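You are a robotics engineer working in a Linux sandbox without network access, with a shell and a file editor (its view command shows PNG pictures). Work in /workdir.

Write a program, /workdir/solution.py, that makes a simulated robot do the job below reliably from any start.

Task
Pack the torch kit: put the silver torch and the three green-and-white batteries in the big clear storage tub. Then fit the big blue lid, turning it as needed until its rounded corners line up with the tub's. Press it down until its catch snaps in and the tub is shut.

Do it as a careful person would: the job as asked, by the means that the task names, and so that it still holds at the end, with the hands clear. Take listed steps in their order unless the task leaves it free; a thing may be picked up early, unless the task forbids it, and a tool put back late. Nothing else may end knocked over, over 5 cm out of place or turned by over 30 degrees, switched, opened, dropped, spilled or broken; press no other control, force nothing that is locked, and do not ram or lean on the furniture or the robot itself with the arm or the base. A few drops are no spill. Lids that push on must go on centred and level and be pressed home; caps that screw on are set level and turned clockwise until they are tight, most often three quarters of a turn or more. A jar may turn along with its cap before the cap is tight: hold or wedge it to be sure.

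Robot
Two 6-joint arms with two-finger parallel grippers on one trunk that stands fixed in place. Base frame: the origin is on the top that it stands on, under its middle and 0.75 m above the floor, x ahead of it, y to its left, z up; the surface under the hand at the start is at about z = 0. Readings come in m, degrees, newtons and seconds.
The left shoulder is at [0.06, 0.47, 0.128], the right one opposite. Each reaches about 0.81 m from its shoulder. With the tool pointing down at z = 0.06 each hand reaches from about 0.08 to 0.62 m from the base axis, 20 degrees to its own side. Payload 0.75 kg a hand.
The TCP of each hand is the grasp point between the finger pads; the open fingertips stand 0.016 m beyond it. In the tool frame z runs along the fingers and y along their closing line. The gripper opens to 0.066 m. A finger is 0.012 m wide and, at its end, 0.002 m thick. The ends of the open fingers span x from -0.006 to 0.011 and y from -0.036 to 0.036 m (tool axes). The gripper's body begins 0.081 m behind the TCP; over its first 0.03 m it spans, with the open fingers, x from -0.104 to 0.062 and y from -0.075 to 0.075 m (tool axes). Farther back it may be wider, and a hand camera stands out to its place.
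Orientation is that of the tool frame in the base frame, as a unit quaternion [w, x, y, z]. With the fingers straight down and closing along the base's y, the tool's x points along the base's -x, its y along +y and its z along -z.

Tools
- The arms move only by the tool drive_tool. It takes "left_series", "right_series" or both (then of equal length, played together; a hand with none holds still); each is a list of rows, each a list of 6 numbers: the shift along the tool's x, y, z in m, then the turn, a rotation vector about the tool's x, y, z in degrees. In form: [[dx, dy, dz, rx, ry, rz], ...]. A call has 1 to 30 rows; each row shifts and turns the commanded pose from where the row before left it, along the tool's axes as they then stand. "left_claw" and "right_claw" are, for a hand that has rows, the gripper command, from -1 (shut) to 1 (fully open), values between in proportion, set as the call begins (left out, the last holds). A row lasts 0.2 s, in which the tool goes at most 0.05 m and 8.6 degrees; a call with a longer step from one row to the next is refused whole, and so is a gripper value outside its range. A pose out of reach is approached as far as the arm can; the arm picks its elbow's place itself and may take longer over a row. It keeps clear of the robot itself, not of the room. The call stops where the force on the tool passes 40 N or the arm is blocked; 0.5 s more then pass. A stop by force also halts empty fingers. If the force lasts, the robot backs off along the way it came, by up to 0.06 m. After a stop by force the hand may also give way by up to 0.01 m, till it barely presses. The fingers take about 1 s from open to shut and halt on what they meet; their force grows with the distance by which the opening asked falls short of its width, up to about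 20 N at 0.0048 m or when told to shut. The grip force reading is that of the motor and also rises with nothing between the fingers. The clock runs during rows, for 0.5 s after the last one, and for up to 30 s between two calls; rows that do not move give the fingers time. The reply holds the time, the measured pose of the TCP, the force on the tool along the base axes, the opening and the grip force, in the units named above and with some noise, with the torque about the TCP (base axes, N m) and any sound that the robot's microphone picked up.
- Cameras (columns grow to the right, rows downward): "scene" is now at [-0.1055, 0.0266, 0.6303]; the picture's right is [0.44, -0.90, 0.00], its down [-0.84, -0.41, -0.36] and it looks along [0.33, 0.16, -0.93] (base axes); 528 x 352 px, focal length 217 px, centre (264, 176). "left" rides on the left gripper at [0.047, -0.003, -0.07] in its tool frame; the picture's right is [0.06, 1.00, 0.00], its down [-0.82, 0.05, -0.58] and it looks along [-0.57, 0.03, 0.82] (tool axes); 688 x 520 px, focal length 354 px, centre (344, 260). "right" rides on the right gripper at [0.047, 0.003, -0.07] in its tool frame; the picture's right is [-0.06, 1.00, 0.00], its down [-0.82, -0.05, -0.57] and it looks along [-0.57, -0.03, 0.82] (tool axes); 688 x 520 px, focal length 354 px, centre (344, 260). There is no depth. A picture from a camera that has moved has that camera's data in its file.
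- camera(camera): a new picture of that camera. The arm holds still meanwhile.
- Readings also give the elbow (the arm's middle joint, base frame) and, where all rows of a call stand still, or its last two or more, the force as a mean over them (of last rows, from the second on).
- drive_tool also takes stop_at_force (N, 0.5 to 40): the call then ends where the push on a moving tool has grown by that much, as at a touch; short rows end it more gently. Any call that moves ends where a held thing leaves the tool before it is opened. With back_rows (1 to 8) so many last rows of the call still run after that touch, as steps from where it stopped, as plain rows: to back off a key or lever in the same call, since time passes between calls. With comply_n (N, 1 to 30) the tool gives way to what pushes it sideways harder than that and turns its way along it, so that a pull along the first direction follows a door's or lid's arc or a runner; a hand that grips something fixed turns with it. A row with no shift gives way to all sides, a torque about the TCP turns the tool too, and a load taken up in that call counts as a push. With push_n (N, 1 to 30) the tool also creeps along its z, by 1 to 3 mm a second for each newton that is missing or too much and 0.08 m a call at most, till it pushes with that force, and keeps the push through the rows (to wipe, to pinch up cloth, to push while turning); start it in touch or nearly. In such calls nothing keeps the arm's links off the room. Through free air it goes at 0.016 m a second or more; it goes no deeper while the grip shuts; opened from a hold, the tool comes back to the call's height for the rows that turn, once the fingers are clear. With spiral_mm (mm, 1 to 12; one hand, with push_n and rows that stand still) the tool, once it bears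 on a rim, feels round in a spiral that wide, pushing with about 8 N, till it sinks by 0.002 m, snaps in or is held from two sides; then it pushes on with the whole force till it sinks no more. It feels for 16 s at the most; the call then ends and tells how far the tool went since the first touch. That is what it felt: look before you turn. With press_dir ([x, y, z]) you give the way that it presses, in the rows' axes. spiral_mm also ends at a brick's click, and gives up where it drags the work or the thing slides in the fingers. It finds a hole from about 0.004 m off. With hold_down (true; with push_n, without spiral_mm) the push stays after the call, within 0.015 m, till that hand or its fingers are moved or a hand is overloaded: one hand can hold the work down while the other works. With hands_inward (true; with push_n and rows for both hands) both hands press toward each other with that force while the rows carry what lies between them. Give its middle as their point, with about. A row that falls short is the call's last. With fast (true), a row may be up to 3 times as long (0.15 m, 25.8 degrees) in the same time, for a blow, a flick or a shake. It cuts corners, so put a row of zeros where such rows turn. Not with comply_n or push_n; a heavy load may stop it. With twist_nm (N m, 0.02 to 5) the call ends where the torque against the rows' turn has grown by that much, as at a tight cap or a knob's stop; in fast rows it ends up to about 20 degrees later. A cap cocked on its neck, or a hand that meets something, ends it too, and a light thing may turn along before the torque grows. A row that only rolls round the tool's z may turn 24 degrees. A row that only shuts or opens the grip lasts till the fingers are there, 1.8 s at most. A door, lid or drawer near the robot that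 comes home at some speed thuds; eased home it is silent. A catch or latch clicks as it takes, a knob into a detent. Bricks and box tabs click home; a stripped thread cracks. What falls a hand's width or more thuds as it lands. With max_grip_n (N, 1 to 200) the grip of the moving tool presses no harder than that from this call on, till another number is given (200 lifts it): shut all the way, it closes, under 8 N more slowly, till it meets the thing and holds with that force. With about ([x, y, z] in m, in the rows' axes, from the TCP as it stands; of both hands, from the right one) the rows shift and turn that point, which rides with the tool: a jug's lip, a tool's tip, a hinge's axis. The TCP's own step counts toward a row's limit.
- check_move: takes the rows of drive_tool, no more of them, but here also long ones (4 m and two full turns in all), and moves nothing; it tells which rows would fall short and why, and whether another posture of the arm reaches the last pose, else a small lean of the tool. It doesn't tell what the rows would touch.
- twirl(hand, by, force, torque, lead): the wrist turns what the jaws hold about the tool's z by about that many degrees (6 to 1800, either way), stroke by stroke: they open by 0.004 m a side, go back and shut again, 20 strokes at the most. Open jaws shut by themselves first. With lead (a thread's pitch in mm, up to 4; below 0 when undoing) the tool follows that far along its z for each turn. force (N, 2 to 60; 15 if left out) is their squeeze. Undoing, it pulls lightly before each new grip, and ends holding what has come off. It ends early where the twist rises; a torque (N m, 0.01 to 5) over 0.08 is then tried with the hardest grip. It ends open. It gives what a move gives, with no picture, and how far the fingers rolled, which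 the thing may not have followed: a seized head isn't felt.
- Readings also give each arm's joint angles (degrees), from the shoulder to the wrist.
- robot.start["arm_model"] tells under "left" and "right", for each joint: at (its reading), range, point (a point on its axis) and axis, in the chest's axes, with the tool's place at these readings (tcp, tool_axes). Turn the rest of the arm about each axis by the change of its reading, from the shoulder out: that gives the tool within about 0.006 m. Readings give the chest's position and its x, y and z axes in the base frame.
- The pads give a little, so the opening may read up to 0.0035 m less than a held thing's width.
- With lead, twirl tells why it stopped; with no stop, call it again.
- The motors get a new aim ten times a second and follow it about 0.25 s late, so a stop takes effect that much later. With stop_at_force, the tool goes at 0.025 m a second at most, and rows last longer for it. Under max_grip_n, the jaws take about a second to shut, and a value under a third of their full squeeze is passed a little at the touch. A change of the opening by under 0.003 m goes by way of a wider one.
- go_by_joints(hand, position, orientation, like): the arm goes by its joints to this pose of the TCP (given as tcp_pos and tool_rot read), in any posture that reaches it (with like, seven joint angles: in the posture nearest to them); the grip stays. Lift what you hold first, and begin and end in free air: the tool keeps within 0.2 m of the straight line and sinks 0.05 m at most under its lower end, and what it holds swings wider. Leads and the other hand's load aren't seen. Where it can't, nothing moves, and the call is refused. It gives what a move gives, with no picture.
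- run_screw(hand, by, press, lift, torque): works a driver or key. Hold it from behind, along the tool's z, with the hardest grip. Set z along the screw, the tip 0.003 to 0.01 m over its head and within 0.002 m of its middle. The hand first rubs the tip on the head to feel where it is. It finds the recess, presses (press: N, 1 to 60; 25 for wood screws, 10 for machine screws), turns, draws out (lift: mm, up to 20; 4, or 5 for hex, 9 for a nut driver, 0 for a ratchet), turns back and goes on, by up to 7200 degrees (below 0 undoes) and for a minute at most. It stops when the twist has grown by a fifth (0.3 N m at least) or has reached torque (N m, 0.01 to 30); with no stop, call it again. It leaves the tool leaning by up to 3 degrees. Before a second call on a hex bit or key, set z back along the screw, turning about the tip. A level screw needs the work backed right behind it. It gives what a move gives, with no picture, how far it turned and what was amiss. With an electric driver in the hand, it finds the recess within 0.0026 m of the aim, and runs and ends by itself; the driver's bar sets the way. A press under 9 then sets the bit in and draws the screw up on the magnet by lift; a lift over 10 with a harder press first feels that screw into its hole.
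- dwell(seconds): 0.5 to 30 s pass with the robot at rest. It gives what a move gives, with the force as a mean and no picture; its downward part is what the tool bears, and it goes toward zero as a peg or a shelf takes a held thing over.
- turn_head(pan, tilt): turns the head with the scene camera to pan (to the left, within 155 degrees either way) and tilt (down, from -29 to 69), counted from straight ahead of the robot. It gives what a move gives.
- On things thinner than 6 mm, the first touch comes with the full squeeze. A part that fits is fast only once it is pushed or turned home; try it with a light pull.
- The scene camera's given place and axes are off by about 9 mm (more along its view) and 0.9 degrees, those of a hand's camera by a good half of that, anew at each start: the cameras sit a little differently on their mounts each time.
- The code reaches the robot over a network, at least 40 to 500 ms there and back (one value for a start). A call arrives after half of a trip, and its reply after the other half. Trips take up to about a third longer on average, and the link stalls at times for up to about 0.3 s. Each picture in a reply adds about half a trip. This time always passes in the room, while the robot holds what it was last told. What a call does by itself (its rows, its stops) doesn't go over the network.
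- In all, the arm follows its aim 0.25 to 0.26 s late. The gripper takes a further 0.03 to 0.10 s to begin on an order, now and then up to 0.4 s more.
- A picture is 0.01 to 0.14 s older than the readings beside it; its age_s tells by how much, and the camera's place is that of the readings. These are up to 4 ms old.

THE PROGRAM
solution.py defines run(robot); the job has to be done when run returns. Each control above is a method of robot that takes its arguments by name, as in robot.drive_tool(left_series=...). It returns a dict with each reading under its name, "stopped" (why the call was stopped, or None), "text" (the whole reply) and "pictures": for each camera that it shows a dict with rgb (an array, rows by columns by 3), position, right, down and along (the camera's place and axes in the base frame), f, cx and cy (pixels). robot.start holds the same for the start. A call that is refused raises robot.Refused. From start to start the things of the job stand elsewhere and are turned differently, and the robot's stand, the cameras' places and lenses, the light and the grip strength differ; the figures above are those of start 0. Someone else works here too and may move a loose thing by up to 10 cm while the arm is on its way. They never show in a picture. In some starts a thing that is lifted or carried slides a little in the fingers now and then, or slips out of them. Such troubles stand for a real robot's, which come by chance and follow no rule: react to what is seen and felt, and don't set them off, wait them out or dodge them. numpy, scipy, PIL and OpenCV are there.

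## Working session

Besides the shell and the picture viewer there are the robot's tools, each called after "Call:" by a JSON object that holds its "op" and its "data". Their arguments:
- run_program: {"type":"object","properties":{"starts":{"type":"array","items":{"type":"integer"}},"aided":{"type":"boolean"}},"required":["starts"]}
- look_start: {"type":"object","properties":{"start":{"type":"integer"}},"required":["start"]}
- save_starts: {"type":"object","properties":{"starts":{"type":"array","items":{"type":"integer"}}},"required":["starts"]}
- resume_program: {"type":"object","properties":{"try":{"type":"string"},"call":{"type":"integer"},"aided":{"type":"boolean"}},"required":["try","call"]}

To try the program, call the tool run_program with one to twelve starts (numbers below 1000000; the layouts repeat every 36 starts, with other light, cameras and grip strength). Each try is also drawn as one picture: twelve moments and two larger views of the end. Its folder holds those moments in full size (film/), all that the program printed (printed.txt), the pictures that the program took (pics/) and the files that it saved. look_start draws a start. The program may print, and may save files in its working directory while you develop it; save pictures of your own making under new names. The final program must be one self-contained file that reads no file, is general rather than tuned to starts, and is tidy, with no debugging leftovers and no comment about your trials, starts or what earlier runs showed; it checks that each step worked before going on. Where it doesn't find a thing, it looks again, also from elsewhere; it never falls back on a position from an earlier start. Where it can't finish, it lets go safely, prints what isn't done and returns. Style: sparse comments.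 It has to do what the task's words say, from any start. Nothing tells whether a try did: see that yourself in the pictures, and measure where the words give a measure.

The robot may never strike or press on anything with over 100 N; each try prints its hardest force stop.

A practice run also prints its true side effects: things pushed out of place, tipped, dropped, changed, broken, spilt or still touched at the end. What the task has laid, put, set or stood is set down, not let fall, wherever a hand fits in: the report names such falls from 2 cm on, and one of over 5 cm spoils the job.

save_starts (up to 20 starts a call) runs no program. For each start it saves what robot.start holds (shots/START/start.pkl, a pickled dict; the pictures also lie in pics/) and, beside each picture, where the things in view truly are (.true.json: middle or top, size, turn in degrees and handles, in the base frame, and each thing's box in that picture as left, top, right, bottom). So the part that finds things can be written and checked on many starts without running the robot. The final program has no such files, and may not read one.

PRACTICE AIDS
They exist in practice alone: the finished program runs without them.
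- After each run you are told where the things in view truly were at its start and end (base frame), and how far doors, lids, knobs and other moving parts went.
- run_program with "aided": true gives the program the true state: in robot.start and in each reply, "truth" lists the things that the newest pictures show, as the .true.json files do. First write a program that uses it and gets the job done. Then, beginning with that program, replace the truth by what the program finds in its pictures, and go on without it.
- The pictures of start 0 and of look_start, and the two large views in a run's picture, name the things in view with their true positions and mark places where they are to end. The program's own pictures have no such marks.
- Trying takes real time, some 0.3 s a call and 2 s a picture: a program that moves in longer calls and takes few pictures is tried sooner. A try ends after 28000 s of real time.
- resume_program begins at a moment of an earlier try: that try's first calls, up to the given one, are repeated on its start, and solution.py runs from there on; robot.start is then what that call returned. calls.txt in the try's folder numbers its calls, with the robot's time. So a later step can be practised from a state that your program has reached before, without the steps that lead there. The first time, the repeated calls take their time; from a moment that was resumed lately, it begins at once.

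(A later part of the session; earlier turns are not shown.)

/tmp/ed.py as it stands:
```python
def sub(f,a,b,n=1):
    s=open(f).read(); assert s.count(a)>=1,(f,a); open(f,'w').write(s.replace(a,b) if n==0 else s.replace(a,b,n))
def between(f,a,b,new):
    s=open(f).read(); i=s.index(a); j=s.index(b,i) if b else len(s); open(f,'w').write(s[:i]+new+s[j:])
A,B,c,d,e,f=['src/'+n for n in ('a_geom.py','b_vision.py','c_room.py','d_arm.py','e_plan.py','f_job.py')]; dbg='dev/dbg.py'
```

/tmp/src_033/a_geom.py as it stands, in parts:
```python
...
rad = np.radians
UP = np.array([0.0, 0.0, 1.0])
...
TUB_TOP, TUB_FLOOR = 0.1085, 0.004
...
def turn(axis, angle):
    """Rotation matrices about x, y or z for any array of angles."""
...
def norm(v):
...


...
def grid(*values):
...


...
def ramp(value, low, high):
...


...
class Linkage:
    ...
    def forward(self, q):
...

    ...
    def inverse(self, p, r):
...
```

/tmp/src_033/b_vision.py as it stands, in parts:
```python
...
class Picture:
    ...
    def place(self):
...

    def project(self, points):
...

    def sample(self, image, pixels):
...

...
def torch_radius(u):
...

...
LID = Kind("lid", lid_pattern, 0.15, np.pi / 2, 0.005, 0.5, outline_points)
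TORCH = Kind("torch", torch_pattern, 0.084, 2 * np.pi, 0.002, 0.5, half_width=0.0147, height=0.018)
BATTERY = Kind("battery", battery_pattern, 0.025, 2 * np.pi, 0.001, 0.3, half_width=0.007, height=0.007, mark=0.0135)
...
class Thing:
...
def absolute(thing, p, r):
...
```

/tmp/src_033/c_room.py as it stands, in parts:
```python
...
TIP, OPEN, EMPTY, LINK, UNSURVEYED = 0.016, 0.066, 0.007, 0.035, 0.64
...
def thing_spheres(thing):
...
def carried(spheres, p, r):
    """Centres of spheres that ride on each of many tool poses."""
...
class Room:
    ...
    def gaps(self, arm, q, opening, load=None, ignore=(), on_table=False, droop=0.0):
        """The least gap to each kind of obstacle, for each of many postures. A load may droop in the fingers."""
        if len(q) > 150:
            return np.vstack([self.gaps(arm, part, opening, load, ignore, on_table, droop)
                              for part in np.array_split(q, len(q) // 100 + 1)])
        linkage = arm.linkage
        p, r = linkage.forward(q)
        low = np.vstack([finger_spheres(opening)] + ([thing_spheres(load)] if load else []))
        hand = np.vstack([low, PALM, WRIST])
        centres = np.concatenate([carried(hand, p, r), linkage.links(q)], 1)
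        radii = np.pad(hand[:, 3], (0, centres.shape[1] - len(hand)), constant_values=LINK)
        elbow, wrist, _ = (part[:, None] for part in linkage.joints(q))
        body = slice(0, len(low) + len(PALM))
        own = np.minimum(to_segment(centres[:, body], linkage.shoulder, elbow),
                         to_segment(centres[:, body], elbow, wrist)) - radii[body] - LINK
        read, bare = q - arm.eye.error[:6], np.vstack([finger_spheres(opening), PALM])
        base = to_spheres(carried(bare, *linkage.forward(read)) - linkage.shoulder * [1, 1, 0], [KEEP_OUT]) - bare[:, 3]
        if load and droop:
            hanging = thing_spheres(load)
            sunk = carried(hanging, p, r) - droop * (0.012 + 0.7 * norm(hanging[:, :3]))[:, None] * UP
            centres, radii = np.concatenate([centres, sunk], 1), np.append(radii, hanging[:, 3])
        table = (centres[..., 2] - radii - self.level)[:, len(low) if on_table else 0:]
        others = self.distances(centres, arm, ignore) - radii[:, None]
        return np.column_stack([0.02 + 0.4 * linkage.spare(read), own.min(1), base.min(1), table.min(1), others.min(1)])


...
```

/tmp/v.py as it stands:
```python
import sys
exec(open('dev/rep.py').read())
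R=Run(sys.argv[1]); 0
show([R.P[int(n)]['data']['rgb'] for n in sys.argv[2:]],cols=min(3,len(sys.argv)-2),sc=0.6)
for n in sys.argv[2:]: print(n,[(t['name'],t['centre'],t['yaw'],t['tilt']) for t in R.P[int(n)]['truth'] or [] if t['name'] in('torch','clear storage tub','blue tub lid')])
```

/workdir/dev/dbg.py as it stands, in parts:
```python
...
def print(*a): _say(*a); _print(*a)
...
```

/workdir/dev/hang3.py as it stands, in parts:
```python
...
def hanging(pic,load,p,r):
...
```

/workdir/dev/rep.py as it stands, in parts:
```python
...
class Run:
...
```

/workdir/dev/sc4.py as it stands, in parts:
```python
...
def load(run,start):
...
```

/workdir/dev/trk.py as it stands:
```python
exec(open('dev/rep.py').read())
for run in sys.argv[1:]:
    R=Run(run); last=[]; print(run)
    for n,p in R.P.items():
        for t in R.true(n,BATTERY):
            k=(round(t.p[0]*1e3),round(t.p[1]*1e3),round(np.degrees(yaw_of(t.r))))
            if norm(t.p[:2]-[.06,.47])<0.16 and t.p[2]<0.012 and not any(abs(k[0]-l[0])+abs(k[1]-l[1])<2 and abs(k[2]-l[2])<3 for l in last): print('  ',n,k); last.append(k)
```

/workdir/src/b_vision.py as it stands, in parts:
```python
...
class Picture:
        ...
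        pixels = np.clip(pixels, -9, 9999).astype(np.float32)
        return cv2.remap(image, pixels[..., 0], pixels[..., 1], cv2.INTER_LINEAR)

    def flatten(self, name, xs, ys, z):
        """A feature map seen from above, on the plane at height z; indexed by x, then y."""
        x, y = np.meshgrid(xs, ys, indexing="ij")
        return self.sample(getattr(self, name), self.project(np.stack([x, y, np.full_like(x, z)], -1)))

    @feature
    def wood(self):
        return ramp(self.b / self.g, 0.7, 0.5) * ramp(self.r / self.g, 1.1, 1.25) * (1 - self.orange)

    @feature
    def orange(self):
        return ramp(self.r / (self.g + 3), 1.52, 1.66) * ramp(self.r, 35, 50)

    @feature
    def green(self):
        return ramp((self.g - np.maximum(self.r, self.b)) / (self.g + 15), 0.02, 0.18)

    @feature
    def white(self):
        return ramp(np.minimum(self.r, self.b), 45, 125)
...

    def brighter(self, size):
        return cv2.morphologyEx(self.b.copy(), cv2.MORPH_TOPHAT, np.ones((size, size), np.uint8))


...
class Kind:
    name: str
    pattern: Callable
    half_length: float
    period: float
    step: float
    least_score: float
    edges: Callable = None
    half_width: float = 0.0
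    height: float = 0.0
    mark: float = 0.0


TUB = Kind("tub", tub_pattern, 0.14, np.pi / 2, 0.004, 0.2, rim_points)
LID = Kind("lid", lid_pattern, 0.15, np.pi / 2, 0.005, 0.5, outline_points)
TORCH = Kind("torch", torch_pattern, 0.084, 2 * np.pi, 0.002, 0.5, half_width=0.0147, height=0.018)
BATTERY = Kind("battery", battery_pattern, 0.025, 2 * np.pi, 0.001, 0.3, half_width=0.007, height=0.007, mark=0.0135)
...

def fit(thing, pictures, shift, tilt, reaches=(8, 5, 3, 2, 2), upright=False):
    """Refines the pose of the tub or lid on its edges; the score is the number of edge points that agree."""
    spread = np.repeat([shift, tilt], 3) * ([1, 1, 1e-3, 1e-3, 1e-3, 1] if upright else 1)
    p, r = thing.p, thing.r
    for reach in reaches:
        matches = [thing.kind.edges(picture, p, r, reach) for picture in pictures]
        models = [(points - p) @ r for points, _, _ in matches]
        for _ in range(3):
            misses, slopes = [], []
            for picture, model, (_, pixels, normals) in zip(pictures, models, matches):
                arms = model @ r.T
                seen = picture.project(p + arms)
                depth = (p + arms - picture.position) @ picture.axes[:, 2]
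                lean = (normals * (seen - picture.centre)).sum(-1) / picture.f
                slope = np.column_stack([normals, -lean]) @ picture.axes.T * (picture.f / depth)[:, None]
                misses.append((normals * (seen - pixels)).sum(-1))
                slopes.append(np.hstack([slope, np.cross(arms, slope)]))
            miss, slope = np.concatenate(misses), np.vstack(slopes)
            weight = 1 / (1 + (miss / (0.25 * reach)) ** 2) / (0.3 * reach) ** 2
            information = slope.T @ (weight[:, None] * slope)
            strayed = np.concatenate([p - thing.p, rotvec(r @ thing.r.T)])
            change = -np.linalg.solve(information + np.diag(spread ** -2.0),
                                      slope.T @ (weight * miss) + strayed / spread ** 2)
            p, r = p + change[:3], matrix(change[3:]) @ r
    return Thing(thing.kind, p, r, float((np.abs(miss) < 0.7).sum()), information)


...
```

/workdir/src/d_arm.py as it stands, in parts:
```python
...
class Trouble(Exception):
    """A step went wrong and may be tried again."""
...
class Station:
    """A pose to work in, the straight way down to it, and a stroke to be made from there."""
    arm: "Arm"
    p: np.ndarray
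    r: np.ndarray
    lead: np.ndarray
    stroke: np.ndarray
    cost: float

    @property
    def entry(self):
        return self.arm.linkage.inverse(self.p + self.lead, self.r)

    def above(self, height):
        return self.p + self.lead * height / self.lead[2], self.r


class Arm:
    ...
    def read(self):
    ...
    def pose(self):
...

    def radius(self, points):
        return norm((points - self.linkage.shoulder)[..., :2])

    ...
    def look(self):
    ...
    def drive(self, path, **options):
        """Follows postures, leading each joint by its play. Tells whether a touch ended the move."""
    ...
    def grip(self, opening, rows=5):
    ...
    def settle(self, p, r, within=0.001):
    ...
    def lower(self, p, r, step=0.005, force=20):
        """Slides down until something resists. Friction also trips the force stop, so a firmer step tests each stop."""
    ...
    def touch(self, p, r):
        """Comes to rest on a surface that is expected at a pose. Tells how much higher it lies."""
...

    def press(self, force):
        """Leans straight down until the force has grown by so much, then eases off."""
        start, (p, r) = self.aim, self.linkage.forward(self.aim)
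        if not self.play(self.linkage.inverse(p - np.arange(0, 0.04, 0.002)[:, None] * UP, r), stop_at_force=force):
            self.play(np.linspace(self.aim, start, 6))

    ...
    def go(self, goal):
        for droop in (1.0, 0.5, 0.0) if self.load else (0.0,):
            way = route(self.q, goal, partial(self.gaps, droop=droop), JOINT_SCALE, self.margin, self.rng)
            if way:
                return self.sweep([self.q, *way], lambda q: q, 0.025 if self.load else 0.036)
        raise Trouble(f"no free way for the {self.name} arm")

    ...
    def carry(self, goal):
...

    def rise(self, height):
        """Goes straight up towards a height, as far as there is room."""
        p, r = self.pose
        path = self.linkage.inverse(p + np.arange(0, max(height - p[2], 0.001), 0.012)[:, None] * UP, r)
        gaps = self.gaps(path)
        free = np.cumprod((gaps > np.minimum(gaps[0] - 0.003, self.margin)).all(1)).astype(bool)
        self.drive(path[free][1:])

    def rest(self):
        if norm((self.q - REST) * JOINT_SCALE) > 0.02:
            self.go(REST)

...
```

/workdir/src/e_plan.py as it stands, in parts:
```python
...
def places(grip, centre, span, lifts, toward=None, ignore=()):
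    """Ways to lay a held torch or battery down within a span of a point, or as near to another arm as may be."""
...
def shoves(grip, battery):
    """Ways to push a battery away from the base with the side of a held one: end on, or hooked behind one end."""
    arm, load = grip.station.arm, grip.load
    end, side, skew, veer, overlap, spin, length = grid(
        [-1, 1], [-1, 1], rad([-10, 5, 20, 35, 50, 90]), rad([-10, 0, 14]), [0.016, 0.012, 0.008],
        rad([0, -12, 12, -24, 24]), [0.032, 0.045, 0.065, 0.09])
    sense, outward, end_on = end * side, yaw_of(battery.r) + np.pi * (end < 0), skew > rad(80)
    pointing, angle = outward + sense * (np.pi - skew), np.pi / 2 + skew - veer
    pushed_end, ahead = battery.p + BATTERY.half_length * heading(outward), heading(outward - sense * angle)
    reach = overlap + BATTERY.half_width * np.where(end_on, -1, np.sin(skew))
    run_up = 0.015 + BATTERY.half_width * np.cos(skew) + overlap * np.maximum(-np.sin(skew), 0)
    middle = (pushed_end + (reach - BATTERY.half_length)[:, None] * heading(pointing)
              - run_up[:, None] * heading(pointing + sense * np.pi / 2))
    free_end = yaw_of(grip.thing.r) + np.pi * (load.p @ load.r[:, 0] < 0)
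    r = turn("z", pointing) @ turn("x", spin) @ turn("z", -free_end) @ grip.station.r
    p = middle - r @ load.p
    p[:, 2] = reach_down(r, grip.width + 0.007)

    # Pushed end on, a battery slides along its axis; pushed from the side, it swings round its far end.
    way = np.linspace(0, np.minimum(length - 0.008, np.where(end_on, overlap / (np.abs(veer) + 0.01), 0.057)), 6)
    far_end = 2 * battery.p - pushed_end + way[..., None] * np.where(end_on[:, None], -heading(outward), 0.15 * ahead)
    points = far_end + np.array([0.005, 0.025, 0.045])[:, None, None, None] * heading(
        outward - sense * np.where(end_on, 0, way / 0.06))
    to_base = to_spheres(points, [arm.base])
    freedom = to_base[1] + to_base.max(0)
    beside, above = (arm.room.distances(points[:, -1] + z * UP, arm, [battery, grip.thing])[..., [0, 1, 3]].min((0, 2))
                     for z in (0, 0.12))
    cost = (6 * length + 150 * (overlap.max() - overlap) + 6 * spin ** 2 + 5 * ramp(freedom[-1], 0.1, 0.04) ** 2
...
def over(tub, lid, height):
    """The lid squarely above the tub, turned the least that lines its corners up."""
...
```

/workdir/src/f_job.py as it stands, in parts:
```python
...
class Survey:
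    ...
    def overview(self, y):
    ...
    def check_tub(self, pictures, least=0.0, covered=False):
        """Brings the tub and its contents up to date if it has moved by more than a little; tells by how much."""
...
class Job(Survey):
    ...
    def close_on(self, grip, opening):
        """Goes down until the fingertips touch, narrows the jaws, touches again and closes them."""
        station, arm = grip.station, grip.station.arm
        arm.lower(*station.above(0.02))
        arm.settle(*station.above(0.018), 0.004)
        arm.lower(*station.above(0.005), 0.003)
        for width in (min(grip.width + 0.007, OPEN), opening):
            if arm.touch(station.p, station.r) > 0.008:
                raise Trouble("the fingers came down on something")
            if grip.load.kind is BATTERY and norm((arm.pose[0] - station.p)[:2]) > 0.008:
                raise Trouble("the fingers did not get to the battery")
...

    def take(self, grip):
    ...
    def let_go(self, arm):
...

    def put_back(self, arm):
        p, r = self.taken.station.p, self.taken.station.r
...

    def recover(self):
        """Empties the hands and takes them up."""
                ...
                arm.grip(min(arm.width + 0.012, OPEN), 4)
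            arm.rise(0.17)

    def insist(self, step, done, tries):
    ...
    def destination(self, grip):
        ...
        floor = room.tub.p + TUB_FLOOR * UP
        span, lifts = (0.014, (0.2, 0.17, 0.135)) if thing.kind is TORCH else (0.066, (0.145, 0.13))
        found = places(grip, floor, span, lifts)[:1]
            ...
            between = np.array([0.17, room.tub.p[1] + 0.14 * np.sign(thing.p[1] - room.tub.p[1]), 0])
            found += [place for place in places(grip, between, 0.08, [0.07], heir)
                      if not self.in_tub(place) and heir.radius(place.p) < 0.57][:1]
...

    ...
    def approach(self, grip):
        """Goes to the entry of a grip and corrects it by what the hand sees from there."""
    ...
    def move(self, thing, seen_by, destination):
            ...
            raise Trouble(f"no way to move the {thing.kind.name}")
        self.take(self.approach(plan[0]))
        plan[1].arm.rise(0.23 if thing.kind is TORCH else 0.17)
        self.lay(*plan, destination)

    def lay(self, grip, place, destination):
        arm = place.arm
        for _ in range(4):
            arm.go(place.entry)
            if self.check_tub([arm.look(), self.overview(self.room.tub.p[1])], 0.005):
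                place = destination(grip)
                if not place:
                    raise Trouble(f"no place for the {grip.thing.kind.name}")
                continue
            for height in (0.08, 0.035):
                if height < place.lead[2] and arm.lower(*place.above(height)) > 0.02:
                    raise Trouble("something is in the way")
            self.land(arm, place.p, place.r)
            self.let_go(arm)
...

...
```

```bash
cd /workdir; python dev/lay.py; python /tmp/v.py 034_start5 87 92 97 157 171 205
```

```text
 0 247,  41, -93| L 173,-270, -90| T 141, 281,  89| B  58, 320,-109|225, 232, 167|156, 462, 139| E 223, 400 S 294, 570
 1 191,  70, -90| L 191,-220, -90| T 231, 256, -16| B  47, 389,   8|309, 468, -41|184, 393,  54| E 241, 450 S 
 2 290,  69, -90| L 290,-221, -90| T 250, 295,-103| B 167, 317,-136|370, 333,-126|196, 455,-127|345,-588, -90|396,-598, -89|369,-635, -93| E 340, 449 S 294, 570
 3 290,-117, -90| L 290,-407, -90| T 239, 113,  95| B 168,  61,-150|295, 214, -78|252, 302,  87| E 340, 263 S 
 4 184,  20, -90| L 184,-270, -90| T 174, 220, -90| B  74, 186,-155|253, 333, -20| -1, 387, 116| E 234, 400 S 294, 570
 5 240,  62, -90| L  T 250, 284,  63| B  96, 374,  59|145, 337, -82|160, 449,  52|295,-588, -90|319,-635, -93|346,-598, -89| E 290, 442 S 244, 570
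 6 290, -80, -90| L 290,-370, -90| T 231, 139,  47| B 108, 202, -67|271, 286, 160|170, 259, -30| E 340, 300 S 325, 570
 7 290, 141, -90| L 290,-149, -90| T 317, 338, 178| B 169, 376,-152|296, 456,-167|172, 544,  29| E  S 294, 620
 8 209,  23, -88| L  T 101, 228,  -2| B  41, 334, -16|318, 194, -35|237, 409, 114|295,-638, -90|319,-685, -93|346,-648, -89| E 290, 396 S 242, 518
 9 207,   8, 176| L 188,-270, -90| T 202, 192, -10| B  51, 336, -51|290, 338,-108|172, 355,-168|345,-588, -90|396,-598, -89|369,-635, -93| E 238, 400 S 294, 570
10 290,-116, -90| L 290,-406, -90| T 246,  54, 171| B 293, 260,-135|216, 132,-160|380, 178,  47| E 340, 264 S 
11 223, 107, 180| L 290,-232, -90| T 190, 288, -15| B 140, 388,  37|341, 261,  -6|264, 434, -53| E 340, 438 S 
12 229,  50,   3| L  T 143, 242, -12| B  69, 345, -12|139, 343, -99|232, 360,   6|295,-638, -90|319,-685, -93|346,-648, -89| E 290, 449 S 238, 512
13 185,  20, -90| L 185,-270, -90| T 173, 197,  13| B  41, 272,  18|153, 427,  67|282, 308,-100| E 235, 400 S 294, 570
14 290, -57, -90| L 290,-347, -90| T 255, 118,   6| B 122, 157, -40|182, 262, 118|216, 337,  59| E 340, 323 S 294, 620
15 256, -30, -90| L 256,-320, -90| T 305, 153, 170| B 180, 214, -66|350, 277, 110|127, 258,-127| E 306, 350 S 294, 520
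16 290, -63, -90| L 290,-353, -90| T 280, 137, -90| B 162, 295, 122|379, 180, -62|281, 347, 114| E 340, 317 S 294, 520
17 208,  30,  81| L 290,-264, -90| T 307, 222,  -7| B 186, 279,  40|366, 315, -91|239, 478,  97|345,-638, -90|396,-648, -89|369,-685, -93| E 340, 406 S 294, 520
18 290,  99, -90| L 290,-191, -90| T 249, 258,   2| B 127, 279,  59|221, 326, 126|160, 411, 169| E 340, 479 S 294, 570
19 229, -83,-178| L 290,-371, -90| T 206,  94,-173| B 296, 255, -82|374, 204, -56|133, 203,  23| E 340, 299 S 
20 244, -58, -99| L 290,-377, -90| T 336, 163,-160| B 133, 161,-117|274, 333,-113|267, 390,-176| E 340, 293 S 294, 570
21 290, -56, -90| L 290,-346, -90| T 323, 157,-130| B 111, 188,   7|243, 360, 100|219, 421, -25|345,-588, -90|396,-598, -89|369,-635, -93| E 340, 324 S 294, 570
22 266, -79, -89| L 290,-345, -90| T 184, 116, 159| B 217, 237,  39|378, 272, 173|240, 385,  -7| E 340, 325 S 294, 570
23 211, -48, -98| L 290,-327, -90| T 250, 205,   2| B 193, 148,   9|371, 278,  -2|276, 310,-152|345,-588, -90|396,-598, -89|369,-635, -93| E 340, 343 S 325, 570
24 290,  32, -90| L 290,-258, -90| T 280, 232, -90| B 263, 441,-115|201, 248, -60|159, 415, 160| E  S 
25 282,  68, -95| L 290,-203, -90| T 312, 293,  -8| B 186, 500, -20|300, 380, 145|147, 410,  29| E  S 
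26 230,  20, -90| L 230,-270, -90| T 220, 220, -90| B 156, 185,  93|346, 382,-120|226, 401,-173|345,-588, -90|396,-598, -89|369,-635, -93| E 280, 400 S 294, 570
27 290, -70, -90| L 290,-360, -90| T 312, 150,  70| B 198,  97, -88|266, 355,  45|221, 239, -72| E 340, 310 S 294, 520
28 290, -45, -90| L 290,-335, -90| T 151, 146, 171| B 274, 370,-141|381, 244,  40|312, 425,  21|345,-588, -90|396,-598, -89|369,-635, -93| E 340, 335 S 294, 570
29 302, -59,  91| L 290,-328, -90| T 314, 108,   1| B 216, 236, 118|343, 215, 156|132, 210, 130| E 340, 342 S 
30 266,  62,  88| L 247,-270, -90| T 149, 225,   2| B 210, 445, 176|329, 297, -66|106, 358,  18|345,-588, -90|396,-598, -89|369,-635, -93| E 297, 400 S 294, 570
31 290, -65, -90| L 290,-355, -90| T 280, 135, -90| B 373, 257,  19|347, 155,-156|375, 320,  82| E 340, 315 S 294, 520
32 290,-101, -90| L 290,-391, -90| T 327,  94,-178| B 379, 169, 152|218, 163,  39|169, 310,-139| E 340, 279 S 
33 290,-139, -90| L 290,-429, -90| T 205,  44,  16| B 123, 229, -84|343, 156, 160|158, 158, 138| E 340, 241 S 
34 290,-163, -90| L 290,-453, -90| T 280,  37, -90| B 148, 127, -88|350, 121,  97|120, 245,  46| E 340, 217 S 294, 520
35 203,  20, -90| L 203,-270, -90| T 279, 219,  23| B 125, 225,  78|154, 421,  37| 81, 384, -94| E 253, 400 S 244, 570
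87 [('torch', [0.245, 0.058, 0.026], 138.0, 0), ('clear storage tub', [0.24, 0.062, 0.054], -90.0, 0), ('blue tub lid', [0.24, -0.228, 0.007], -90.0, 0)]
92 [('torch', [0.245, 0.058, 0.026], 138.0, 0), ('clear storage tub', [0.24, 0.062, 0.054], -90.0, 0), ('blue tub lid', [0.24, -0.228, 0.007], -90.0, 0)]
97 [('torch', [0.245, 0.058, 0.026], 138.0, 0), ('clear storage tub', [0.24, 0.062, 0.054], -90.0, 0), ('blue tub lid', [0.24, -0.228, 0.007], -90.0, 0)]
157 [('torch', [0.247, 0.056, 0.026], 138.0, 0), ('clear storage tub', [0.242, 0.06, 0.054], -90.0, 0), ('blue tub lid', [0.24, -0.228, 0.007], -90.0, 0)]
171 [('torch', [0.247, 0.056, 0.026], 138.0, 0), ('clear storage tub', [0.242, 0.06, 0.054], -90.0, 0), ('blue tub lid', [0.24, -0.228, 0.007], -90.0, 0)]
205 [('torch', [0.247, 0.056, 0.026], 138.0, 0), ('clear storage tub', [0.242, 0.06, 0.054], -90.0, 0), ('blue tub lid', [0.24, -0.228, 0.007], -90.0, 0)]
```

View /tmp/a.png

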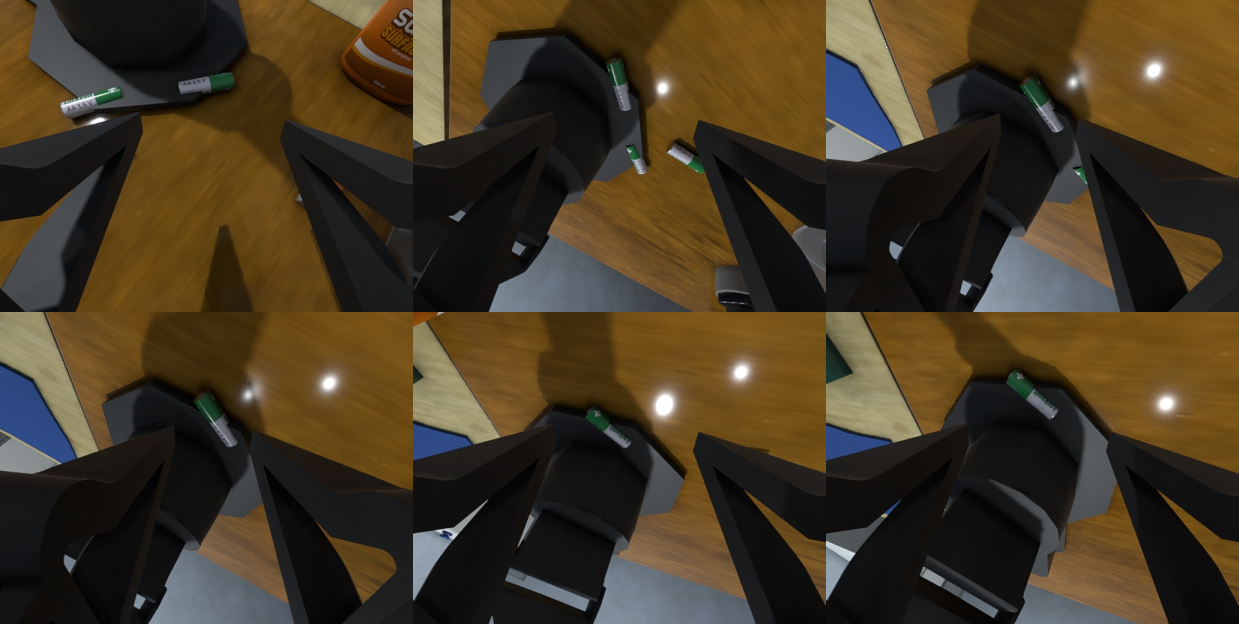

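```bash
cd /workdir; python dev/trk.py 033_start5 034_start5; python dev/why.py 034_start5:147:159:450; python dev/why.py 034_start5:205:153:453
```

```text
033_start5
   4 (96, 374, 59)
   4 (145, 337, -82)
   4 (160, 449, 52)
   116 (95, 378, 64)
   169 (112, 373, 112)
   169 (143, 340, -82)
   200 (166, 445, 66)
   252 (73, 358, 111)
   252 (144, 341, -80)
   351 (142, 341, -79)
   351 (178, 475, 79)
   413 (141, 343, -77)
   413 (187, 499, 78)
   470 (145, 345, -78)
   470 (194, 523, 79)
034_start5
   4 (96, 374, 59)
   4 (145, 337, -82)
   4 (160, 449, 52)
   171 (154, 453, 52)
yaw 51 [('battery', array([142., 337.,   7.]), -82), ('battery', array([159., 450.,   7.]), 51), ('torch', array([241.,  58.,  18.]), 138), ('battery', array([284., 114.,   7.]), 40)] [array([291., 446.]), array([270., 565.]), array([289., 442.])] [ 0.203 -0.454  0.138 -1.441  0.276  3.671]
holds [(array([15.,  0., 12.]), np.float64(0.3)), (array([-15.,   0.,  14.]), np.float64(0.3)), (array([-15.,  -0.,   7.]), np.float64(0.4)), (array([14.,  0.,  5.]), np.float64(0.5)), (array([-14.,  -0.,  16.]), np.float64(0.6)), (array([15.,  0.,  9.]), np.float64(0.7)), (array([-15.,  -0.,  12.]), np.float64(0.8)), (array([15.,  0.,  7.]), np.float64(1.3)), (array([13., -0.,  4.]), np.float64(1.6)), (array([-14.,  -0.,   5.]), np.float64(1.7)), (array([-15.,  -0.,   8.]), np.float64(2.7)), (array([-13.,  -0.,  18.]), np.float64(3.0))]
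drag
  6.6 at[99 32 7 49 48 99 15 21] lead[99 20 7 49 8 99 15 7] stroke[99 30 7 49 14 99 15 17] c4.2 p[181. 457.  21.] z[-53.  26. -81.] roll -24 o36 s[34. -7.  0.]
  4.3 at[99 32 4 49 52 99 12 25] lead[99 20 4 49 12 99 12 10] stroke[99 30 4 49 17 99 12 21] c3.9 p[177. 454.  21.] z[-53.  26. -81.] roll -24 o36 s[34. -7.  0.]
  4.0 at[99 34 4 55 71 99 12 26] lead[99 24 4 55 39 99 12 16] stroke[99 33 4 55 37 99 12 20] c3.5 p[179. 457.  21.] z[-43.  30. -85.] roll -24 o36 s[34. -7.  0.]
  1.6 at[99 38 2 54 37 99 8 28] lead[99 38 2 54 5 99 8 18] stroke[99 38 2 54 2 99 8 22] c3.2 p[175. 453.  21.] z[-43.  30. -85.] roll 24 o36 s[34. -7.  0.]
  1.6 at[99 34 2 55 75 99 8 30] lead[99 24 2 55 43 99 8 20] stroke[99 33 2 55 41 99 8 23] c3.2 p[175. 453.  21.] z[-43.  30. -85.] roll -24 o36 s[34. -7.  0.]
  0.6 at[99 35 2 55 58 99 10 23] lead[99 25 2 55 21 99 10 1] stroke[99 34 2 55 24 99 10 13] c3.0 p[179. 460.  21.] z[-49.  18. -85.] roll -24 o32 s[34. -7.  0.]
shove
  -1.2 at[99 31 14 61 99 97 -1 87] lead[80 20 14 61 87 74 -1 87] stroke[63 31 14 61 92 97 -1 61] c3.3 p[167. 389.  19.] z[-25.  44. -86.] roll -12 o14 s[26. 19.  0.]
  -1.2 at[99 31 14 61 99 97 -1 87] lead[80 20 14 61 87 74 -1 87] stroke[49 31 14 61 82 97 -1 52] c3.2 p[167. 389.  19.] z[-25.  44. -86.] roll -12 o14 s[36. 27.  0.]
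  -1.2 at[99 31 14 61 99 97 -1 87] lead[80 20 14 61 87 74 -1 87] stroke[28 31 14 61 66 97 -1 37] c3.3 p[167. 389.  19.] z[-25.  44. -86.] roll -12 o14 s[52. 39.  0.]
  -1.2 at[99 31 14 61 99 97 -1 87] lead[80 20 14 61 87 74 -1 87] stroke[3 31 14 61 46 97 -1 17] c3.5 p[167. 389.  19.] z[-25.  44. -86.] roll -12 o14 s[72. 54.  0.]
  -1.2 at[99 31 14 61 99 97 -1 87] lead[80 20 14 61 87 74 -1 87] stroke[49 31 11 61 96 97 -1 57] c3.1 p[167. 389.  19.] z[-25.  44. -86.] roll -12 o14 s[22. 39.  0.]
  -1.2 at[99 31 14 61 99 97 -1 87] lead[80 20 14 61 87 74 -1 87] stroke[25 31 11 61 86 97 -1 40] c3.3 p[167. 389.  19.] z[-25.  44. -86.] roll -12 o14 s[31. 57.  0.]
  -1.2 at[99 31 14 61 99 97 -1 87] lead[80 20 14 61 87 74 -1 87] stroke[63 31 14 61 98 97 -1 65] c2.8 p[167. 389.  19.] z[-25.  44. -86.] roll -12 o14 s[20. 25.  0.]
  -1.2 at[99 31 14 61 99 97 -1 87] lead[80 20 14 61 87 74 -1 87] stroke[48 31 14 61 90 97 -1 57] c2.7 p[167. 389.  19.] z[-25.  44. -86.] roll -12 o14 s[28. 35.  0.]
  -1.2 at[99 31 14 61 99 97 -1 87] lead[80 20 14 61 87 74 -1 87] stroke[25 31 14 61 77 97 -1 42] c3.6 p[167. 389.  19.] z[-25.  44. -86.] roll -12 o14 s[41. 51.  0.]
  -1.2 at[62 31 12 61 69 99 -1 57] lead[44 20 12 61 38 99 -1 57] stroke[62 30 12 61 44 99 -1 37] c3.3 p[170. 393.  19.] z[-48.  15. -86.] roll 12 o14 s[26. 19.  0.]
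yaw 52 [('battery', array([153., 453.,   7.]), 53), ('torch', array([241.,  58.,  18.]), 138), ('battery', array([284., 114.,   7.]), 40), ('battery', array([232., 290.,   7.]), 142)] [array([291., 446.]), array([270., 565.]), array([289., 442.])] [ 0.199 -0.435  0.114 -1.438  0.284  3.661]
holds [(array([15., -0.,  9.]), np.float64(0.0)), (array([-15.,   0.,   8.]), np.float64(0.0)), (array([-15.,   0.,   9.]), np.float64(0.0)), (array([15., -0.,  8.]), np.float64(0.1)), (array([-15.,  -0.,  12.]), np.float64(0.1)), (array([15., -0.,  7.]), np.float64(0.1)), (array([-15.,   0.,   7.]), np.float64(0.2)), (array([-15.,  -0.,  14.]), np.float64(0.2)), (array([15.,  0., 12.]), np.float64(0.4)), (array([14., -0.,  5.]), np.float64(0.4)), (array([-14.,   0.,  16.]), np.float64(0.4)), (array([-13.,   0.,  18.]), np.float64(3.7)), (array([11., -0.,  2.]), np.float64(5.2))]
drag
  -0.7 at[99 32 -1 49 53 99 7 21] lead[99 20 -1 49 13 99 7 3] stroke[99 31 -1 49 19 99 7 14] c4.2 p[175. 461.  21.] z[-54.  25. -81.] roll -24 o36 s[34. -6.  0.]
  -0.7 at[99 32 -1 49 53 99 7 21] lead[99 20 -1 49 13 99 7 3] stroke[99 31 -1 49 29 99 7 21] c4.2 p[175. 461.  21.] z[-54.  25. -81.] roll -24 o36 s[ 25. -25.   0.]
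  -3.0 at[99 32 -3 49 57 99 5 25] lead[99 20 -3 49 16 99 5 7] stroke[99 31 -3 49 22 99 5 17] c3.9 p[171. 457.  21.] z[-54.  25. -81.] roll -24 o36 s[34. -6.  0.]
  -3.0 at[99 32 -3 49 57 99 5 25] lead[99 20 -3 49 16 99 5 7] stroke[99 31 -3 49 32 99 5 25] c3.9 p[171. 457.  21.] z[-54.  25. -81.] roll -24 o36 s[ 25. -25.   0.]
  -3.0 at[99 32 -3 49 57 99 5 25] lead[99 20 -3 49 16 99 5 7] stroke[99 31 -3 49 25 99 5 -2] c3.9 p[171. 457.  21.] z[-54.  25. -81.] roll -24 o36 s[32. 15.  0.]
  -3.3 at[99 38 -3 54 39 99 5 25] lead[99 38 -3 54 7 99 5 11] stroke[99 38 -3 54 5 99 5 16] c3.5 p[173. 460.  21.] z[-43.  29. -85.] roll 24 o36 s[34. -6.  0.]
shove
  -5.9 at[60 31 7 61 73 99 -5 59] lead[42 20 7 61 41 99 -6 59] stroke[60 31 5 61 43 99 -5 6] c3.7 p[165. 396.  19.] z[-48.  14. -86.] roll 12 o14 s[30. 58.  0.]
  -5.9 at[60 31 7 61 73 99 -5 59] lead[42 20 7 61 41 99 -6 59] stroke[60 31 5 61 52 99 -5 24] c3.7 p[165. 396.  19.] z[-48.  14. -86.] roll 12 o14 s[21. 40.  0.]
  -5.9 at[60 31 7 61 73 99 -5 59] lead[42 20 7 61 41 99 -6 59] stroke[60 31 5 61 58 99 -5 36] c4.1 p[165. 396.  19.] z[-48.  14. -86.] roll 12 o14 s[15. 28.  0.]
  -5.9 at[60 31 7 61 73 99 -5 59] lead[42 20 7 61 41 99 -6 59] stroke[60 31 7 61 54 99 -5 36] c3.7 p[165. 396.  19.] z[-48.  14. -86.] roll 12 o14 s[19. 25.  0.]
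  -5.9 at[60 31 7 61 73 99 -5 59] lead[42 20 7 61 41 99 -6 59] stroke[60 31 7 61 46 99 -5 24] c3.3 p[165. 396.  19.] z[-48.  14. -86.] roll 12 o14 s[27. 36.  0.]
  -5.9 at[60 31 7 61 73 99 -5 59] lead[42 20 7 61 41 99 -6 59] stroke[60 31 7 61 34 99 -5 4] c3.5 p[165. 396.  19.] z[-48.  14. -86.] roll 12 o14 s[40. 52.  0.]
  -5.9 at[60 31 7 61 73 99 -5 59] lead[42 20 7 61 41 99 -6 59] stroke[60 31 7 61 22 99 -5 6] c4.1 p[165. 396.  19.] z[-48.  14. -86.] roll 12 o14 s[51. 41.  0.]
  -5.9 at[60 31 7 61 73 99 -5 59] lead[42 20 7 61 41 99 -6 59] stroke[60 31 7 61 48 99 -5 37] c4.2 p[165. 396.  19.] z[-48.  14. -86.] roll 12 o14 s[25. 20.  0.]
  -5.9 at[60 31 7 61 73 99 -5 59] lead[42 20 7 61 41 99 -6 59] stroke[60 31 7 61 38 99 -5 25] c4.0 p[165. 396.  19.] z[-48.  14. -86.] roll 12 o14 s[35. 28.  0.]
  -5.9 at[92 9 -3 76 99 99 -5 58] lead[62 9 -3 76 77 99 -6 53] stroke[92 9 -5 76 79 99 -5 -5] c3.7 p[163. 398.  19.] z[-31.  -1. -95.] roll 12 o14 s[30. 58.  0.]
```

```bash
cd /workdir; cat > /tmp/t.py <<'E'
import os
exec(open('dev/rep.py').read())
rows=[]
for run in sorted(os.listdir('runs')):
    if run[:3] not in('033','034'): continue
    try: R=Run(run)
    except Exception as e: continue
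    pl=R.plays
    for i,p in enumerate(pl):
        if p['opening'] is not None and (p['opening']==0 or abs(p['opening']-0.012)<1e-6) and p['w']<0.0155:
            K=R.K[p['arm']]; f=lambda q:K.forward(q+p['err'][:6])
            t=[x for x in pl[max(i-8,0):i] if x['o'].get('stop_at_force')==13]
            if not t or f(p['after'])[0][2]>0.035: continue
            a,r=f(p['after']); d=(a-f(t[-1]['aims'][-1])[0])*1e3
            h=r[:,0]*[1,1,0]; h/=norm(h)
            rows.append((norm(d[:2]),'%s #%d lean %d roll %d rad %d along %.1f across %.1f dz %.1f w %.1f %s'%(run,p['n'],np.degrees(np.arccos(-r[2,2])),np.degrees(np.arcsin(r[2,1])),norm((a-K.shoulder)[:2])*1e3,d@h,np.cross(h,d)[2],d[2],p['w']*1e3,'drag' if p['opening'] else '')))
for m,s in sorted(rows): print('%.1f'%m,s)
E
python /tmp/t.py
```

```text
0.5 034_start1 #222 lean 36 roll -5 rad 138 along 0.4 across 0.2 dz 3.2 w 12.5 
0.5 033_start35 #726 lean 6 roll 0 rad 258 along 0.4 across -0.3 dz 4.4 w 12.9 
0.5 034_start20 #141 lean 7 roll 0 rad 259 along 0.0 across -0.5 dz 5.4 w 12.9 
0.6 034_start35 #206 lean 28 roll 0 rad 131 along -0.4 across 0.5 dz 2.4 w 12.9 
0.7 033_start35 #359 lean 22 roll -6 rad 144 along -0.2 across -0.6 dz 5.0 w 13.3 
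0.7 033_start9 #136 lean 22 roll 6 rad 161 along 0.4 across 0.5 dz 3.0 w 12.7 
0.7 034_start20 #176 lean 7 roll 0 rad 319 along -0.7 across -0.0 dz 4.3 w 12.9 
0.7 034_start5 #244 lean 0 roll 0 rad 244 along -0.4 across -0.6 dz 4.6 w 12.6 
0.8 034_start26 #103 lean 14 roll 12 rad 167 along 0.8 across -0.1 dz 5.2 w 13.1 
0.8 033_start5 #269 lean 24 roll 12 rad 124 along -0.8 across -0.4 dz 3.0 w 12.7 
0.9 033_start9 #106 lean 35 roll 0 rad 136 along 0.9 across -0.0 dz 2.0 w 12.8 
1.0 033_start0 #170 lean 14 roll 0 rad 148 along 0.9 across -0.4 dz 3.6 w 13.0 
1.0 034_start1 #284 lean 7 roll 0 rad 274 along -1.0 across -0.0 dz 4.7 w 12.9 
1.1 033_start35 #457 lean 13 roll 0 rad 242 along -0.4 across -1.0 dz 3.8 w 12.7 
1.2 034_start15 #162 lean 11 roll -11 rad 342 along -0.1 across -1.2 dz 0.7 w 13.1 
1.3 034_start5 #295 lean 6 roll 0 rad 227 along 0.7 across -1.1 dz 5.2 w 12.8 
1.3 033_start5 #323 lean 14 roll 0 rad 167 along -0.6 across -1.1 dz 5.7 w 12.9 
1.4 033_start5 #514 lean 14 roll 0 rad 152 along 1.0 across -0.9 dz 3.6 w 12.8 
1.4 033_start35 #177 lean 14 roll 0 rad 239 along 1.3 across -0.4 dz 3.6 w 12.8 
1.4 034_start35 #133 lean 41 roll -7 rad 115 along -0.1 across -1.4 dz -0.1 w 13.6 drag
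1.4 034_start5 #189 lean 8 roll -5 rad 157 along -1.3 across -0.5 dz 4.1 w 12.7 
1.5 034_start15 #99 lean 7 roll 0 rad 220 along 1.2 across -0.8 dz 4.2 w 12.8 
1.5 033_start1 #127 lean 14 roll 0 rad 256 along -1.4 across -0.4 dz 4.9 w 12.7 
1.5 033_start35 #125 lean 13 roll 0 rad 238 along 0.9 across 1.2 dz 3.7 w 12.8 
1.5 033_start0 #112 lean 36 roll 8 rad 124 along -1.5 across 0.3 dz -1.0 w 13.6 drag
1.5 034_start5 #132 lean 37 roll -8 rad 118 along 1.5 across -0.0 dz 2.6 w 12.8 
1.5 033_start35 #698 lean 22 roll -5 rad 130 along -1.5 across -0.4 dz 2.6 w 12.8 
1.6 033_start9 #165 lean 6 roll 0 rad 264 along -0.9 across 1.3 dz 4.2 w 12.7 
1.8 033_start5 #145 lean 14 roll 0 rad 173 along 1.7 across -0.5 dz 5.6 w 12.8 
1.8 034_start1 #106 lean 5 roll 5 rad 244 along -1.3 across 1.3 dz 4.5 w 12.6 
1.9 034_start15 #133 lean 10 roll 6 rad 283 along 1.2 across 1.5 dz 3.7 w 12.9 
1.9 033_start5 #385 lean 13 roll 0 rad 167 along 0.8 across 1.8 dz 5.5 w 12.8 
1.9 033_start5 #229 lean 7 roll 0 rad 166 along 0.8 across -1.8 dz 4.4 w 12.6 
2.0 033_start10 #248 lean 31 roll -18 rad 424 along -1.9 across -0.7 dz 5.7 w 12.8 
2.1 034_start20 #109 lean 9 roll -5 rad 225 along -2.0 across 0.4 dz 6.4 w 12.9 
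2.1 034_start24 #105 lean 21 roll -6 rad 142 along 0.5 across -2.0 dz 5.1 w 12.9 
2.2 033_start0 #136 lean 31 roll 12 rad 135 along 2.2 across -0.1 dz 1.9 w 13.0 
2.3 033_start10 #174 lean 6 roll 0 rad 371 along 2.1 across -0.9 dz 2.6 w 13.2 
2.3 034_start35 #271 lean 7 roll 0 rad 254 along -1.4 across -1.9 dz 3.4 w 12.8 
2.4 034_start18 #104 lean 28 roll 0 rad 146 along -1.1 across 2.2 dz 2.6 w 13.0 
2.5 033_start34 #267 lean 17 roll -17 rad 484 along -0.7 across -2.4 dz -1.2 w 12.6 
2.5 033_start34 #122 lean 0 roll 0 rad 232 along -1.0 across 2.2 dz 4.1 w 12.8 
2.5 033_start10 #310 lean 13 roll 5 rad 465 along 2.3 across -0.9 dz 2.6 w 12.8 
2.6 033_start15 #164 lean 12 roll -12 rad 344 along -2.6 across -0.1 dz -1.9 w 13.0 
2.7 033_start10 #141 lean 30 roll -12 rad 323 along 2.5 across -0.8 dz 1.2 w 13.0 
2.7 034_start35 #304 lean 7 roll 0 rad 439 along -2.6 across -0.6 dz -7.4 w 12.9 
2.8 033_start15 #101 lean 0 roll 0 rad 218 along -1.2 across 2.5 dz 4.8 w 12.8 
2.9 033_start5 #549 lean 14 roll -12 rad 176 along -2.6 across 1.3 dz 4.4 w 13.0 
2.9 033_start35 #673 lean 41 roll 24 rad 112 along 0.4 across 2.9 dz 6.5 w 13.4 drag
3.0 034_start35 #242 lean 21 roll 0 rad 143 along -2.0 across 2.3 dz 2.4 w 12.9 
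3.1 034_start24 #134 lean 28 roll -6 rad 216 along 0.4 across -3.1 dz 2.9 w 12.8 
3.1 033_start35 #403 lean 13 roll 0 rad 244 along 3.1 across -0.4 dz 3.7 w 12.9 
3.2 033_start34 #149 lean 8 roll 6 rad 356 along 0.5 across 3.2 dz 2.5 w 12.7 
3.5 033_start35 #314 lean 21 roll 0 rad 240 along -2.9 across -2.0 dz 5.9 w 12.9 
3.5 034_start35 #162 lean 21 roll 0 rad 237 along 2.3 across 2.7 dz 1.9 w 12.6 
3.6 033_start15 #134 lean 10 roll 5 rad 279 along -3.6 across -0.0 dz 4.8 w 13.0 
3.7 033_start5 #492 lean 43 roll -25 rad 140 along 2.5 across 2.7 dz 4.9 w 12.7 
3.9 033_start35 #560 lean 21 roll 0 rad 242 along -2.0 across -3.3 dz 0.2 w 12.8 
4.0 033_start0 #202 lean 14 roll 12 rad 288 along -2.0 across 3.4 dz 0.4 w 12.8 
4.4 033_start10 #214 lean 8 roll 2 rad 366 along 0.6 across -4.4 dz 4.4 w 12.7 
4.6 033_start10 #102 lean 35 roll -5 rad 318 along -1.8 across -4.3 dz 1.9 w 12.9 
4.8 034_start1 #195 lean 38 roll -16 rad 120 along -4.4 across 1.8 dz 4.7 w 13.5 drag
4.9 034_start26 #166 lean 4 roll 0 rad 295 along 4.6 across 1.5 dz 5.9 w 12.9 
5.0 034_start18 #134 lean 0 roll 0 rad 204 along 2.8 across 4.1 dz 2.4 w 13.0 
5.0 033_start34 #178 lean 14 roll 12 rad 452 along 2.4 across -4.4 dz 3.1 w 12.9 
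5.2 034_start1 #145 lean 28 roll 0 rad 262 along 1.4 across 5.0 dz 3.0 w 13.0 
5.2 033_start5 #444 lean 13 roll 0 rad 167 along -0.1 across 5.2 dz 5.8 w 13.1 
5.4 033_start34 #238 lean 6 roll 0 rad 466 along 5.3 across -0.7 dz -12.2 w 12.5 
5.7 034_start5 #165 lean 31 roll -24 rad 122 along 4.8 across -3.0 dz 7.4 w 13.3 drag
5.8 034_start26 #136 lean 14 roll 1 rad 296 along 0.9 across 5.8 dz 3.4 w 13.0 
5.9 033_start35 #510 lean 21 roll 0 rad 242 along -0.5 across -5.9 dz -0.2 w 13.1 
5.9 033_start35 #233 lean 43 roll -8 rad 114 along 4.8 across 3.4 dz 9.9 w 11.3 drag
6.4 034_start18 #161 lean 0 roll 0 rad 222 along -6.3 across 1.4 dz 1.9 w 12.7 
6.7 034_start24 #168 lean 9 roll 6 rad 267 along -6.6 across -0.9 dz 1.3 w 12.9 
7.0 034_start35 #349 lean 19 roll 17 rad 450 along 1.7 across 6.8 dz 2.5 w 12.8 
7.3 033_start5 #194 lean 31 roll -24 rad 125 along 7.2 across -1.2 dz 6.9 w 13.0 drag
7.5 033_start10 #279 lean 24 roll 11 rad 429 along 5.2 across 5.4 dz -2.2 w 13.1 
8.8 033_start34 #207 lean 5 roll 5 rad 411 along -1.2 across 8.7 dz -3.5 w 12.7 
9.1 034_start5 #105 lean 30 roll -23 rad 126 along 7.8 across -4.7 dz 8.2 w 11.9 drag
```

```bash
cd /workdir; rm -rf /tmp/src_034; cp -r src /tmp/src_034; cat > /tmp/e.py <<'E'
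exec(open('/tmp/ed.py').read())
# vision
sub(B,'''    def brighter(self, size):''','''    @feature
    def upright_edge(self):
        log = cv2.GaussianBlur(np.log(self.rgb + 8), (0, 0), 2.5)
        down, right = map(norm, np.gradient(np.dstack([log[..., 2] - log[..., 0], 0.5 * log[..., 1]]), axis=(0, 1)))
        return ramp(right - 1.5 * down, 0.001, 0.012)

    def brighter(self, size):''')
sub(B,'''    mark: float = 0.0


TUB =''','''    mark: float = 0.0
    hang: float = 0.035


TUB =''')
sub(B,"half_width=0.0147, height=0.018)","half_width=0.0147, height=0.018, hang=0.135)")
sub(B,'''def fit(thing, pictures,''','''def swung(picture, load, p, r):
    """The held torch as its outline beyond the fingertips shows it, if it has clearly swung down in the jaws."""
    pivot, slide, sink, aside = grid(rad(np.arange(-96, 97, 6)), np.arange(-0.063, 0.064, 0.009),
                                     [-0.002, 0.002, 0.006], np.arange(-0.004, 0.0041, 0.0007))
    axes, offset = turn("y", pivot) @ load.r, load.p @ load.r[:, 0]
    middles = np.column_stack([0 * sink, aside, sink]) + slide[:, None] * axes[..., 0]
    u = np.linspace(-1, 1, 40)[:, None] * TORCH.half_length
    score = -12 * np.abs(pivot) - 300 * np.abs(slide - offset)
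    for side in (-1, 1):
        outline = middles[:, None] + u * axes[:, None, :, 0] + 1.02 * torch_radius(u) * [0, side, 0]
        pixels = picture.project(p + outline @ r.T)
        rows = np.clip(pixels[..., 1], 0, picture.project(p + r @ [0.006, 0, TIP])[1] - 8)
        score += ((picture.sample(picture.upright_edge, pixels) - 0.25) * np.abs(np.gradient(rows, axis=1))).sum(1)
    best, level = score.argmax(), (np.abs(pivot) < rad(31)) & (np.abs(slide - offset) < 0.025)
    return Thing(TORCH, middles[best], axes[best]) if score[best] > score[level].max() + 45 else None


def fit(thing, pictures,''')
# room
sub(c,'''            hanging = thing_spheres(load)
            sunk = carried(hanging, p, r) - droop * (0.012 + 0.7 * norm(hanging[:, :3]))[:, None] * UP
            centres, radii = np.concatenate([centres, sunk], 1), np.append(radii, hanging[:, 3])
''','''            hanging = thing_spheres(load)
            sunk = carried(hanging, p, r) - droop * load.kind.hang * UP
            centres, radii = np.concatenate([centres, sunk], 1), np.append(radii, hanging[:, 3])
''')
# arm
sub(d,"for droop in (1.0, 0.5, 0.0) if","for droop in (1.0, 0.6, 0.3, 0.0) if")
between(d,'''    def rise(self, height):''','''    def rest(self):''','''    def headroom(self, p, r, height):
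        """Postures straight up from a pose towards a height, as far as there is room."""
        path = self.linkage.inverse(p + np.arange(0, max(height - p[2], 0.001), 0.012)[:, None] * UP, r)
        gaps = self.gaps(path)
        return path[np.cumprod((gaps > np.minimum(gaps[0] - 0.003, self.margin)).all(1)).astype(bool)]

    def rise(self):
        """Goes up until whatever hangs from the fingers would clear the tub."""
        self.drive(self.headroom(*self.pose, self.travel_height)[1:])

''')
sub(d,'''    def radius(self, points):''','''    @property
    def travel_height(self):
        return TUB_TOP + 0.03 + (self.load.kind.hang + self.load.kind.half_width if self.load else 0.03)

    def radius(self, points):''')
sub(d,'''    def press(self, force):''','''    def centre(self, p, r):
        """Makes good what the fingertips have skidded on the table. Tells how far they still are from a pose."""
        if norm((self.pose[0] - p)[:2]) > 0.0035:
            self.settle(np.array([*p[:2], self.pose[0][2]]), r, 0.003)
        return norm((self.pose[0] - p)[:2])

    def press(self, force):''')
# plan
sub(e,"rad([-10, 0, 14]), [0.016, 0.012, 0.008],","rad([-10, 0, 14]), [0.016, 0.012, 0.008, 0.005],")
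sub(e,"run_up = 0.015 + BATTERY","run_up = np.minimum(overlap + 0.002, 0.015) + BATTERY")
sub(e,"np.where(end_on, overlap / (np.abs(veer) + 0.01), 0.057)","np.where(end_on, overlap / (np.abs(veer) + 0.01), 0.057)")
# job
sub(f,"if grip.load.kind is BATTERY and norm((arm.pose[0] - station.p)[:2]) > 0.008:","if grip.load.kind is BATTERY and arm.centre(station.p, station.r) > 0.008:")
between(f,'''    def put_back(self, arm):''','''    def recover(self):''','''    def check_hold(self, arm, picture):
        torch = arm.load.kind is TORCH and swung(picture, arm.load, *arm.pose)
        if torch:
            arm.load = torch
            raise Trouble("the torch has swung down in the fingers")

    def swing_down(self, arm, p, r):
        """Lowers a torch that may hang steeply. While it stands on its end, the hand steps aside to tip it over."""
        axis = r @ arm.load.r[:, 0]
        away = np.cross(r[:, 1], UP) * np.sign(np.cross(r[:, 1], UP) @ axis * axis[2] + 1e-9)
        arm.load = self.taken.load
        for _ in range(4):
            height = arm.lower(p + 0.006 * UP, r, force=14)
            if height < 0.03:
                break
            steps = p + np.outer([0.35, -0.35], away) * height
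            space = arm.gaps(arm.linkage.inverse(steps + 0.03 * UP, r)).min(1)
            p = steps[np.argmax(np.minimum(space, 0.003))]
            arm.slide(p + height * UP, r)
        return p

    def put_back(self, arm):
        p, r = self.taken.station.p, self.taken.station.r
        arm.rise()
        if arm.load.kind is LID:
            arm.load = self.taken.load
            arm.carry(absolute(arm.load, p + 0.12 * UP, r))
        else:
            arm.go(arm.headroom(p + 0.06 * UP, r, arm.load.kind.hang + 0.05)[-1])
        if arm.load.kind is TORCH:
            p = self.swing_down(arm, p, r)
        arm.lower(p + 0.006 * UP, r)
        arm.touch(p, r)
        self.let_go(arm)
        arm.slide(arm.pose[0] + 0.04 * UP, r)

''')
sub(f,"            arm.rise(0.17)\n","            arm.rise()\n")
sub(f,"(0.014, (0.2, 0.17, 0.135)) if","(0.014, (0.27, 0.235, 0.2, 0.17, 0.135)) if")
sub(f,"places(grip, between, 0.08, [0.07], heir)","places(grip, between, 0.08, [0.07, 0.035 + thing.kind.hang], heir)")
sub(f,'''        self.take(self.approach(plan[0]))
        plan[1].arm.rise(0.23 if thing.kind is TORCH else 0.17)
        self.lay(*plan, destination)
''','''        self.take(self.approach(plan[0]))
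        self.lay(*plan, destination)
''')
sub(f,'''        arm = place.arm
        for _ in range(4):
            arm.go(place.entry)
            if self.check_tub([arm.look(), self.overview(self.room.tub.p[1])], 0.005):
''','''        arm = place.arm
        for _ in range(4):
            arm.rise()
            if arm.load.kind is TORCH:
                self.check_hold(arm, arm.look())
            arm.go(place.entry)
            picture = arm.look()
            moved = self.check_tub([picture, self.overview(self.room.tub.p[1])], 0.005)
            if arm.load.kind is TORCH:
                self.check_hold(arm, picture)
            if moved:
''')
sub(f,'''        torch = arm.load.kind is TORCH and swung(picture, arm.load, *arm.pose)
''','''        torch = swung(picture, arm.load, *arm.pose)
''')
E
python /tmp/e.py; grep -n "rise(" src/*.py
```

```text
src/d_arm.py:253:    def rise(self):
src/f_job.py:302:        arm.rise()
src/f_job.py:327:            arm.rise()
src/f_job.py:496:            arm.rise()
```

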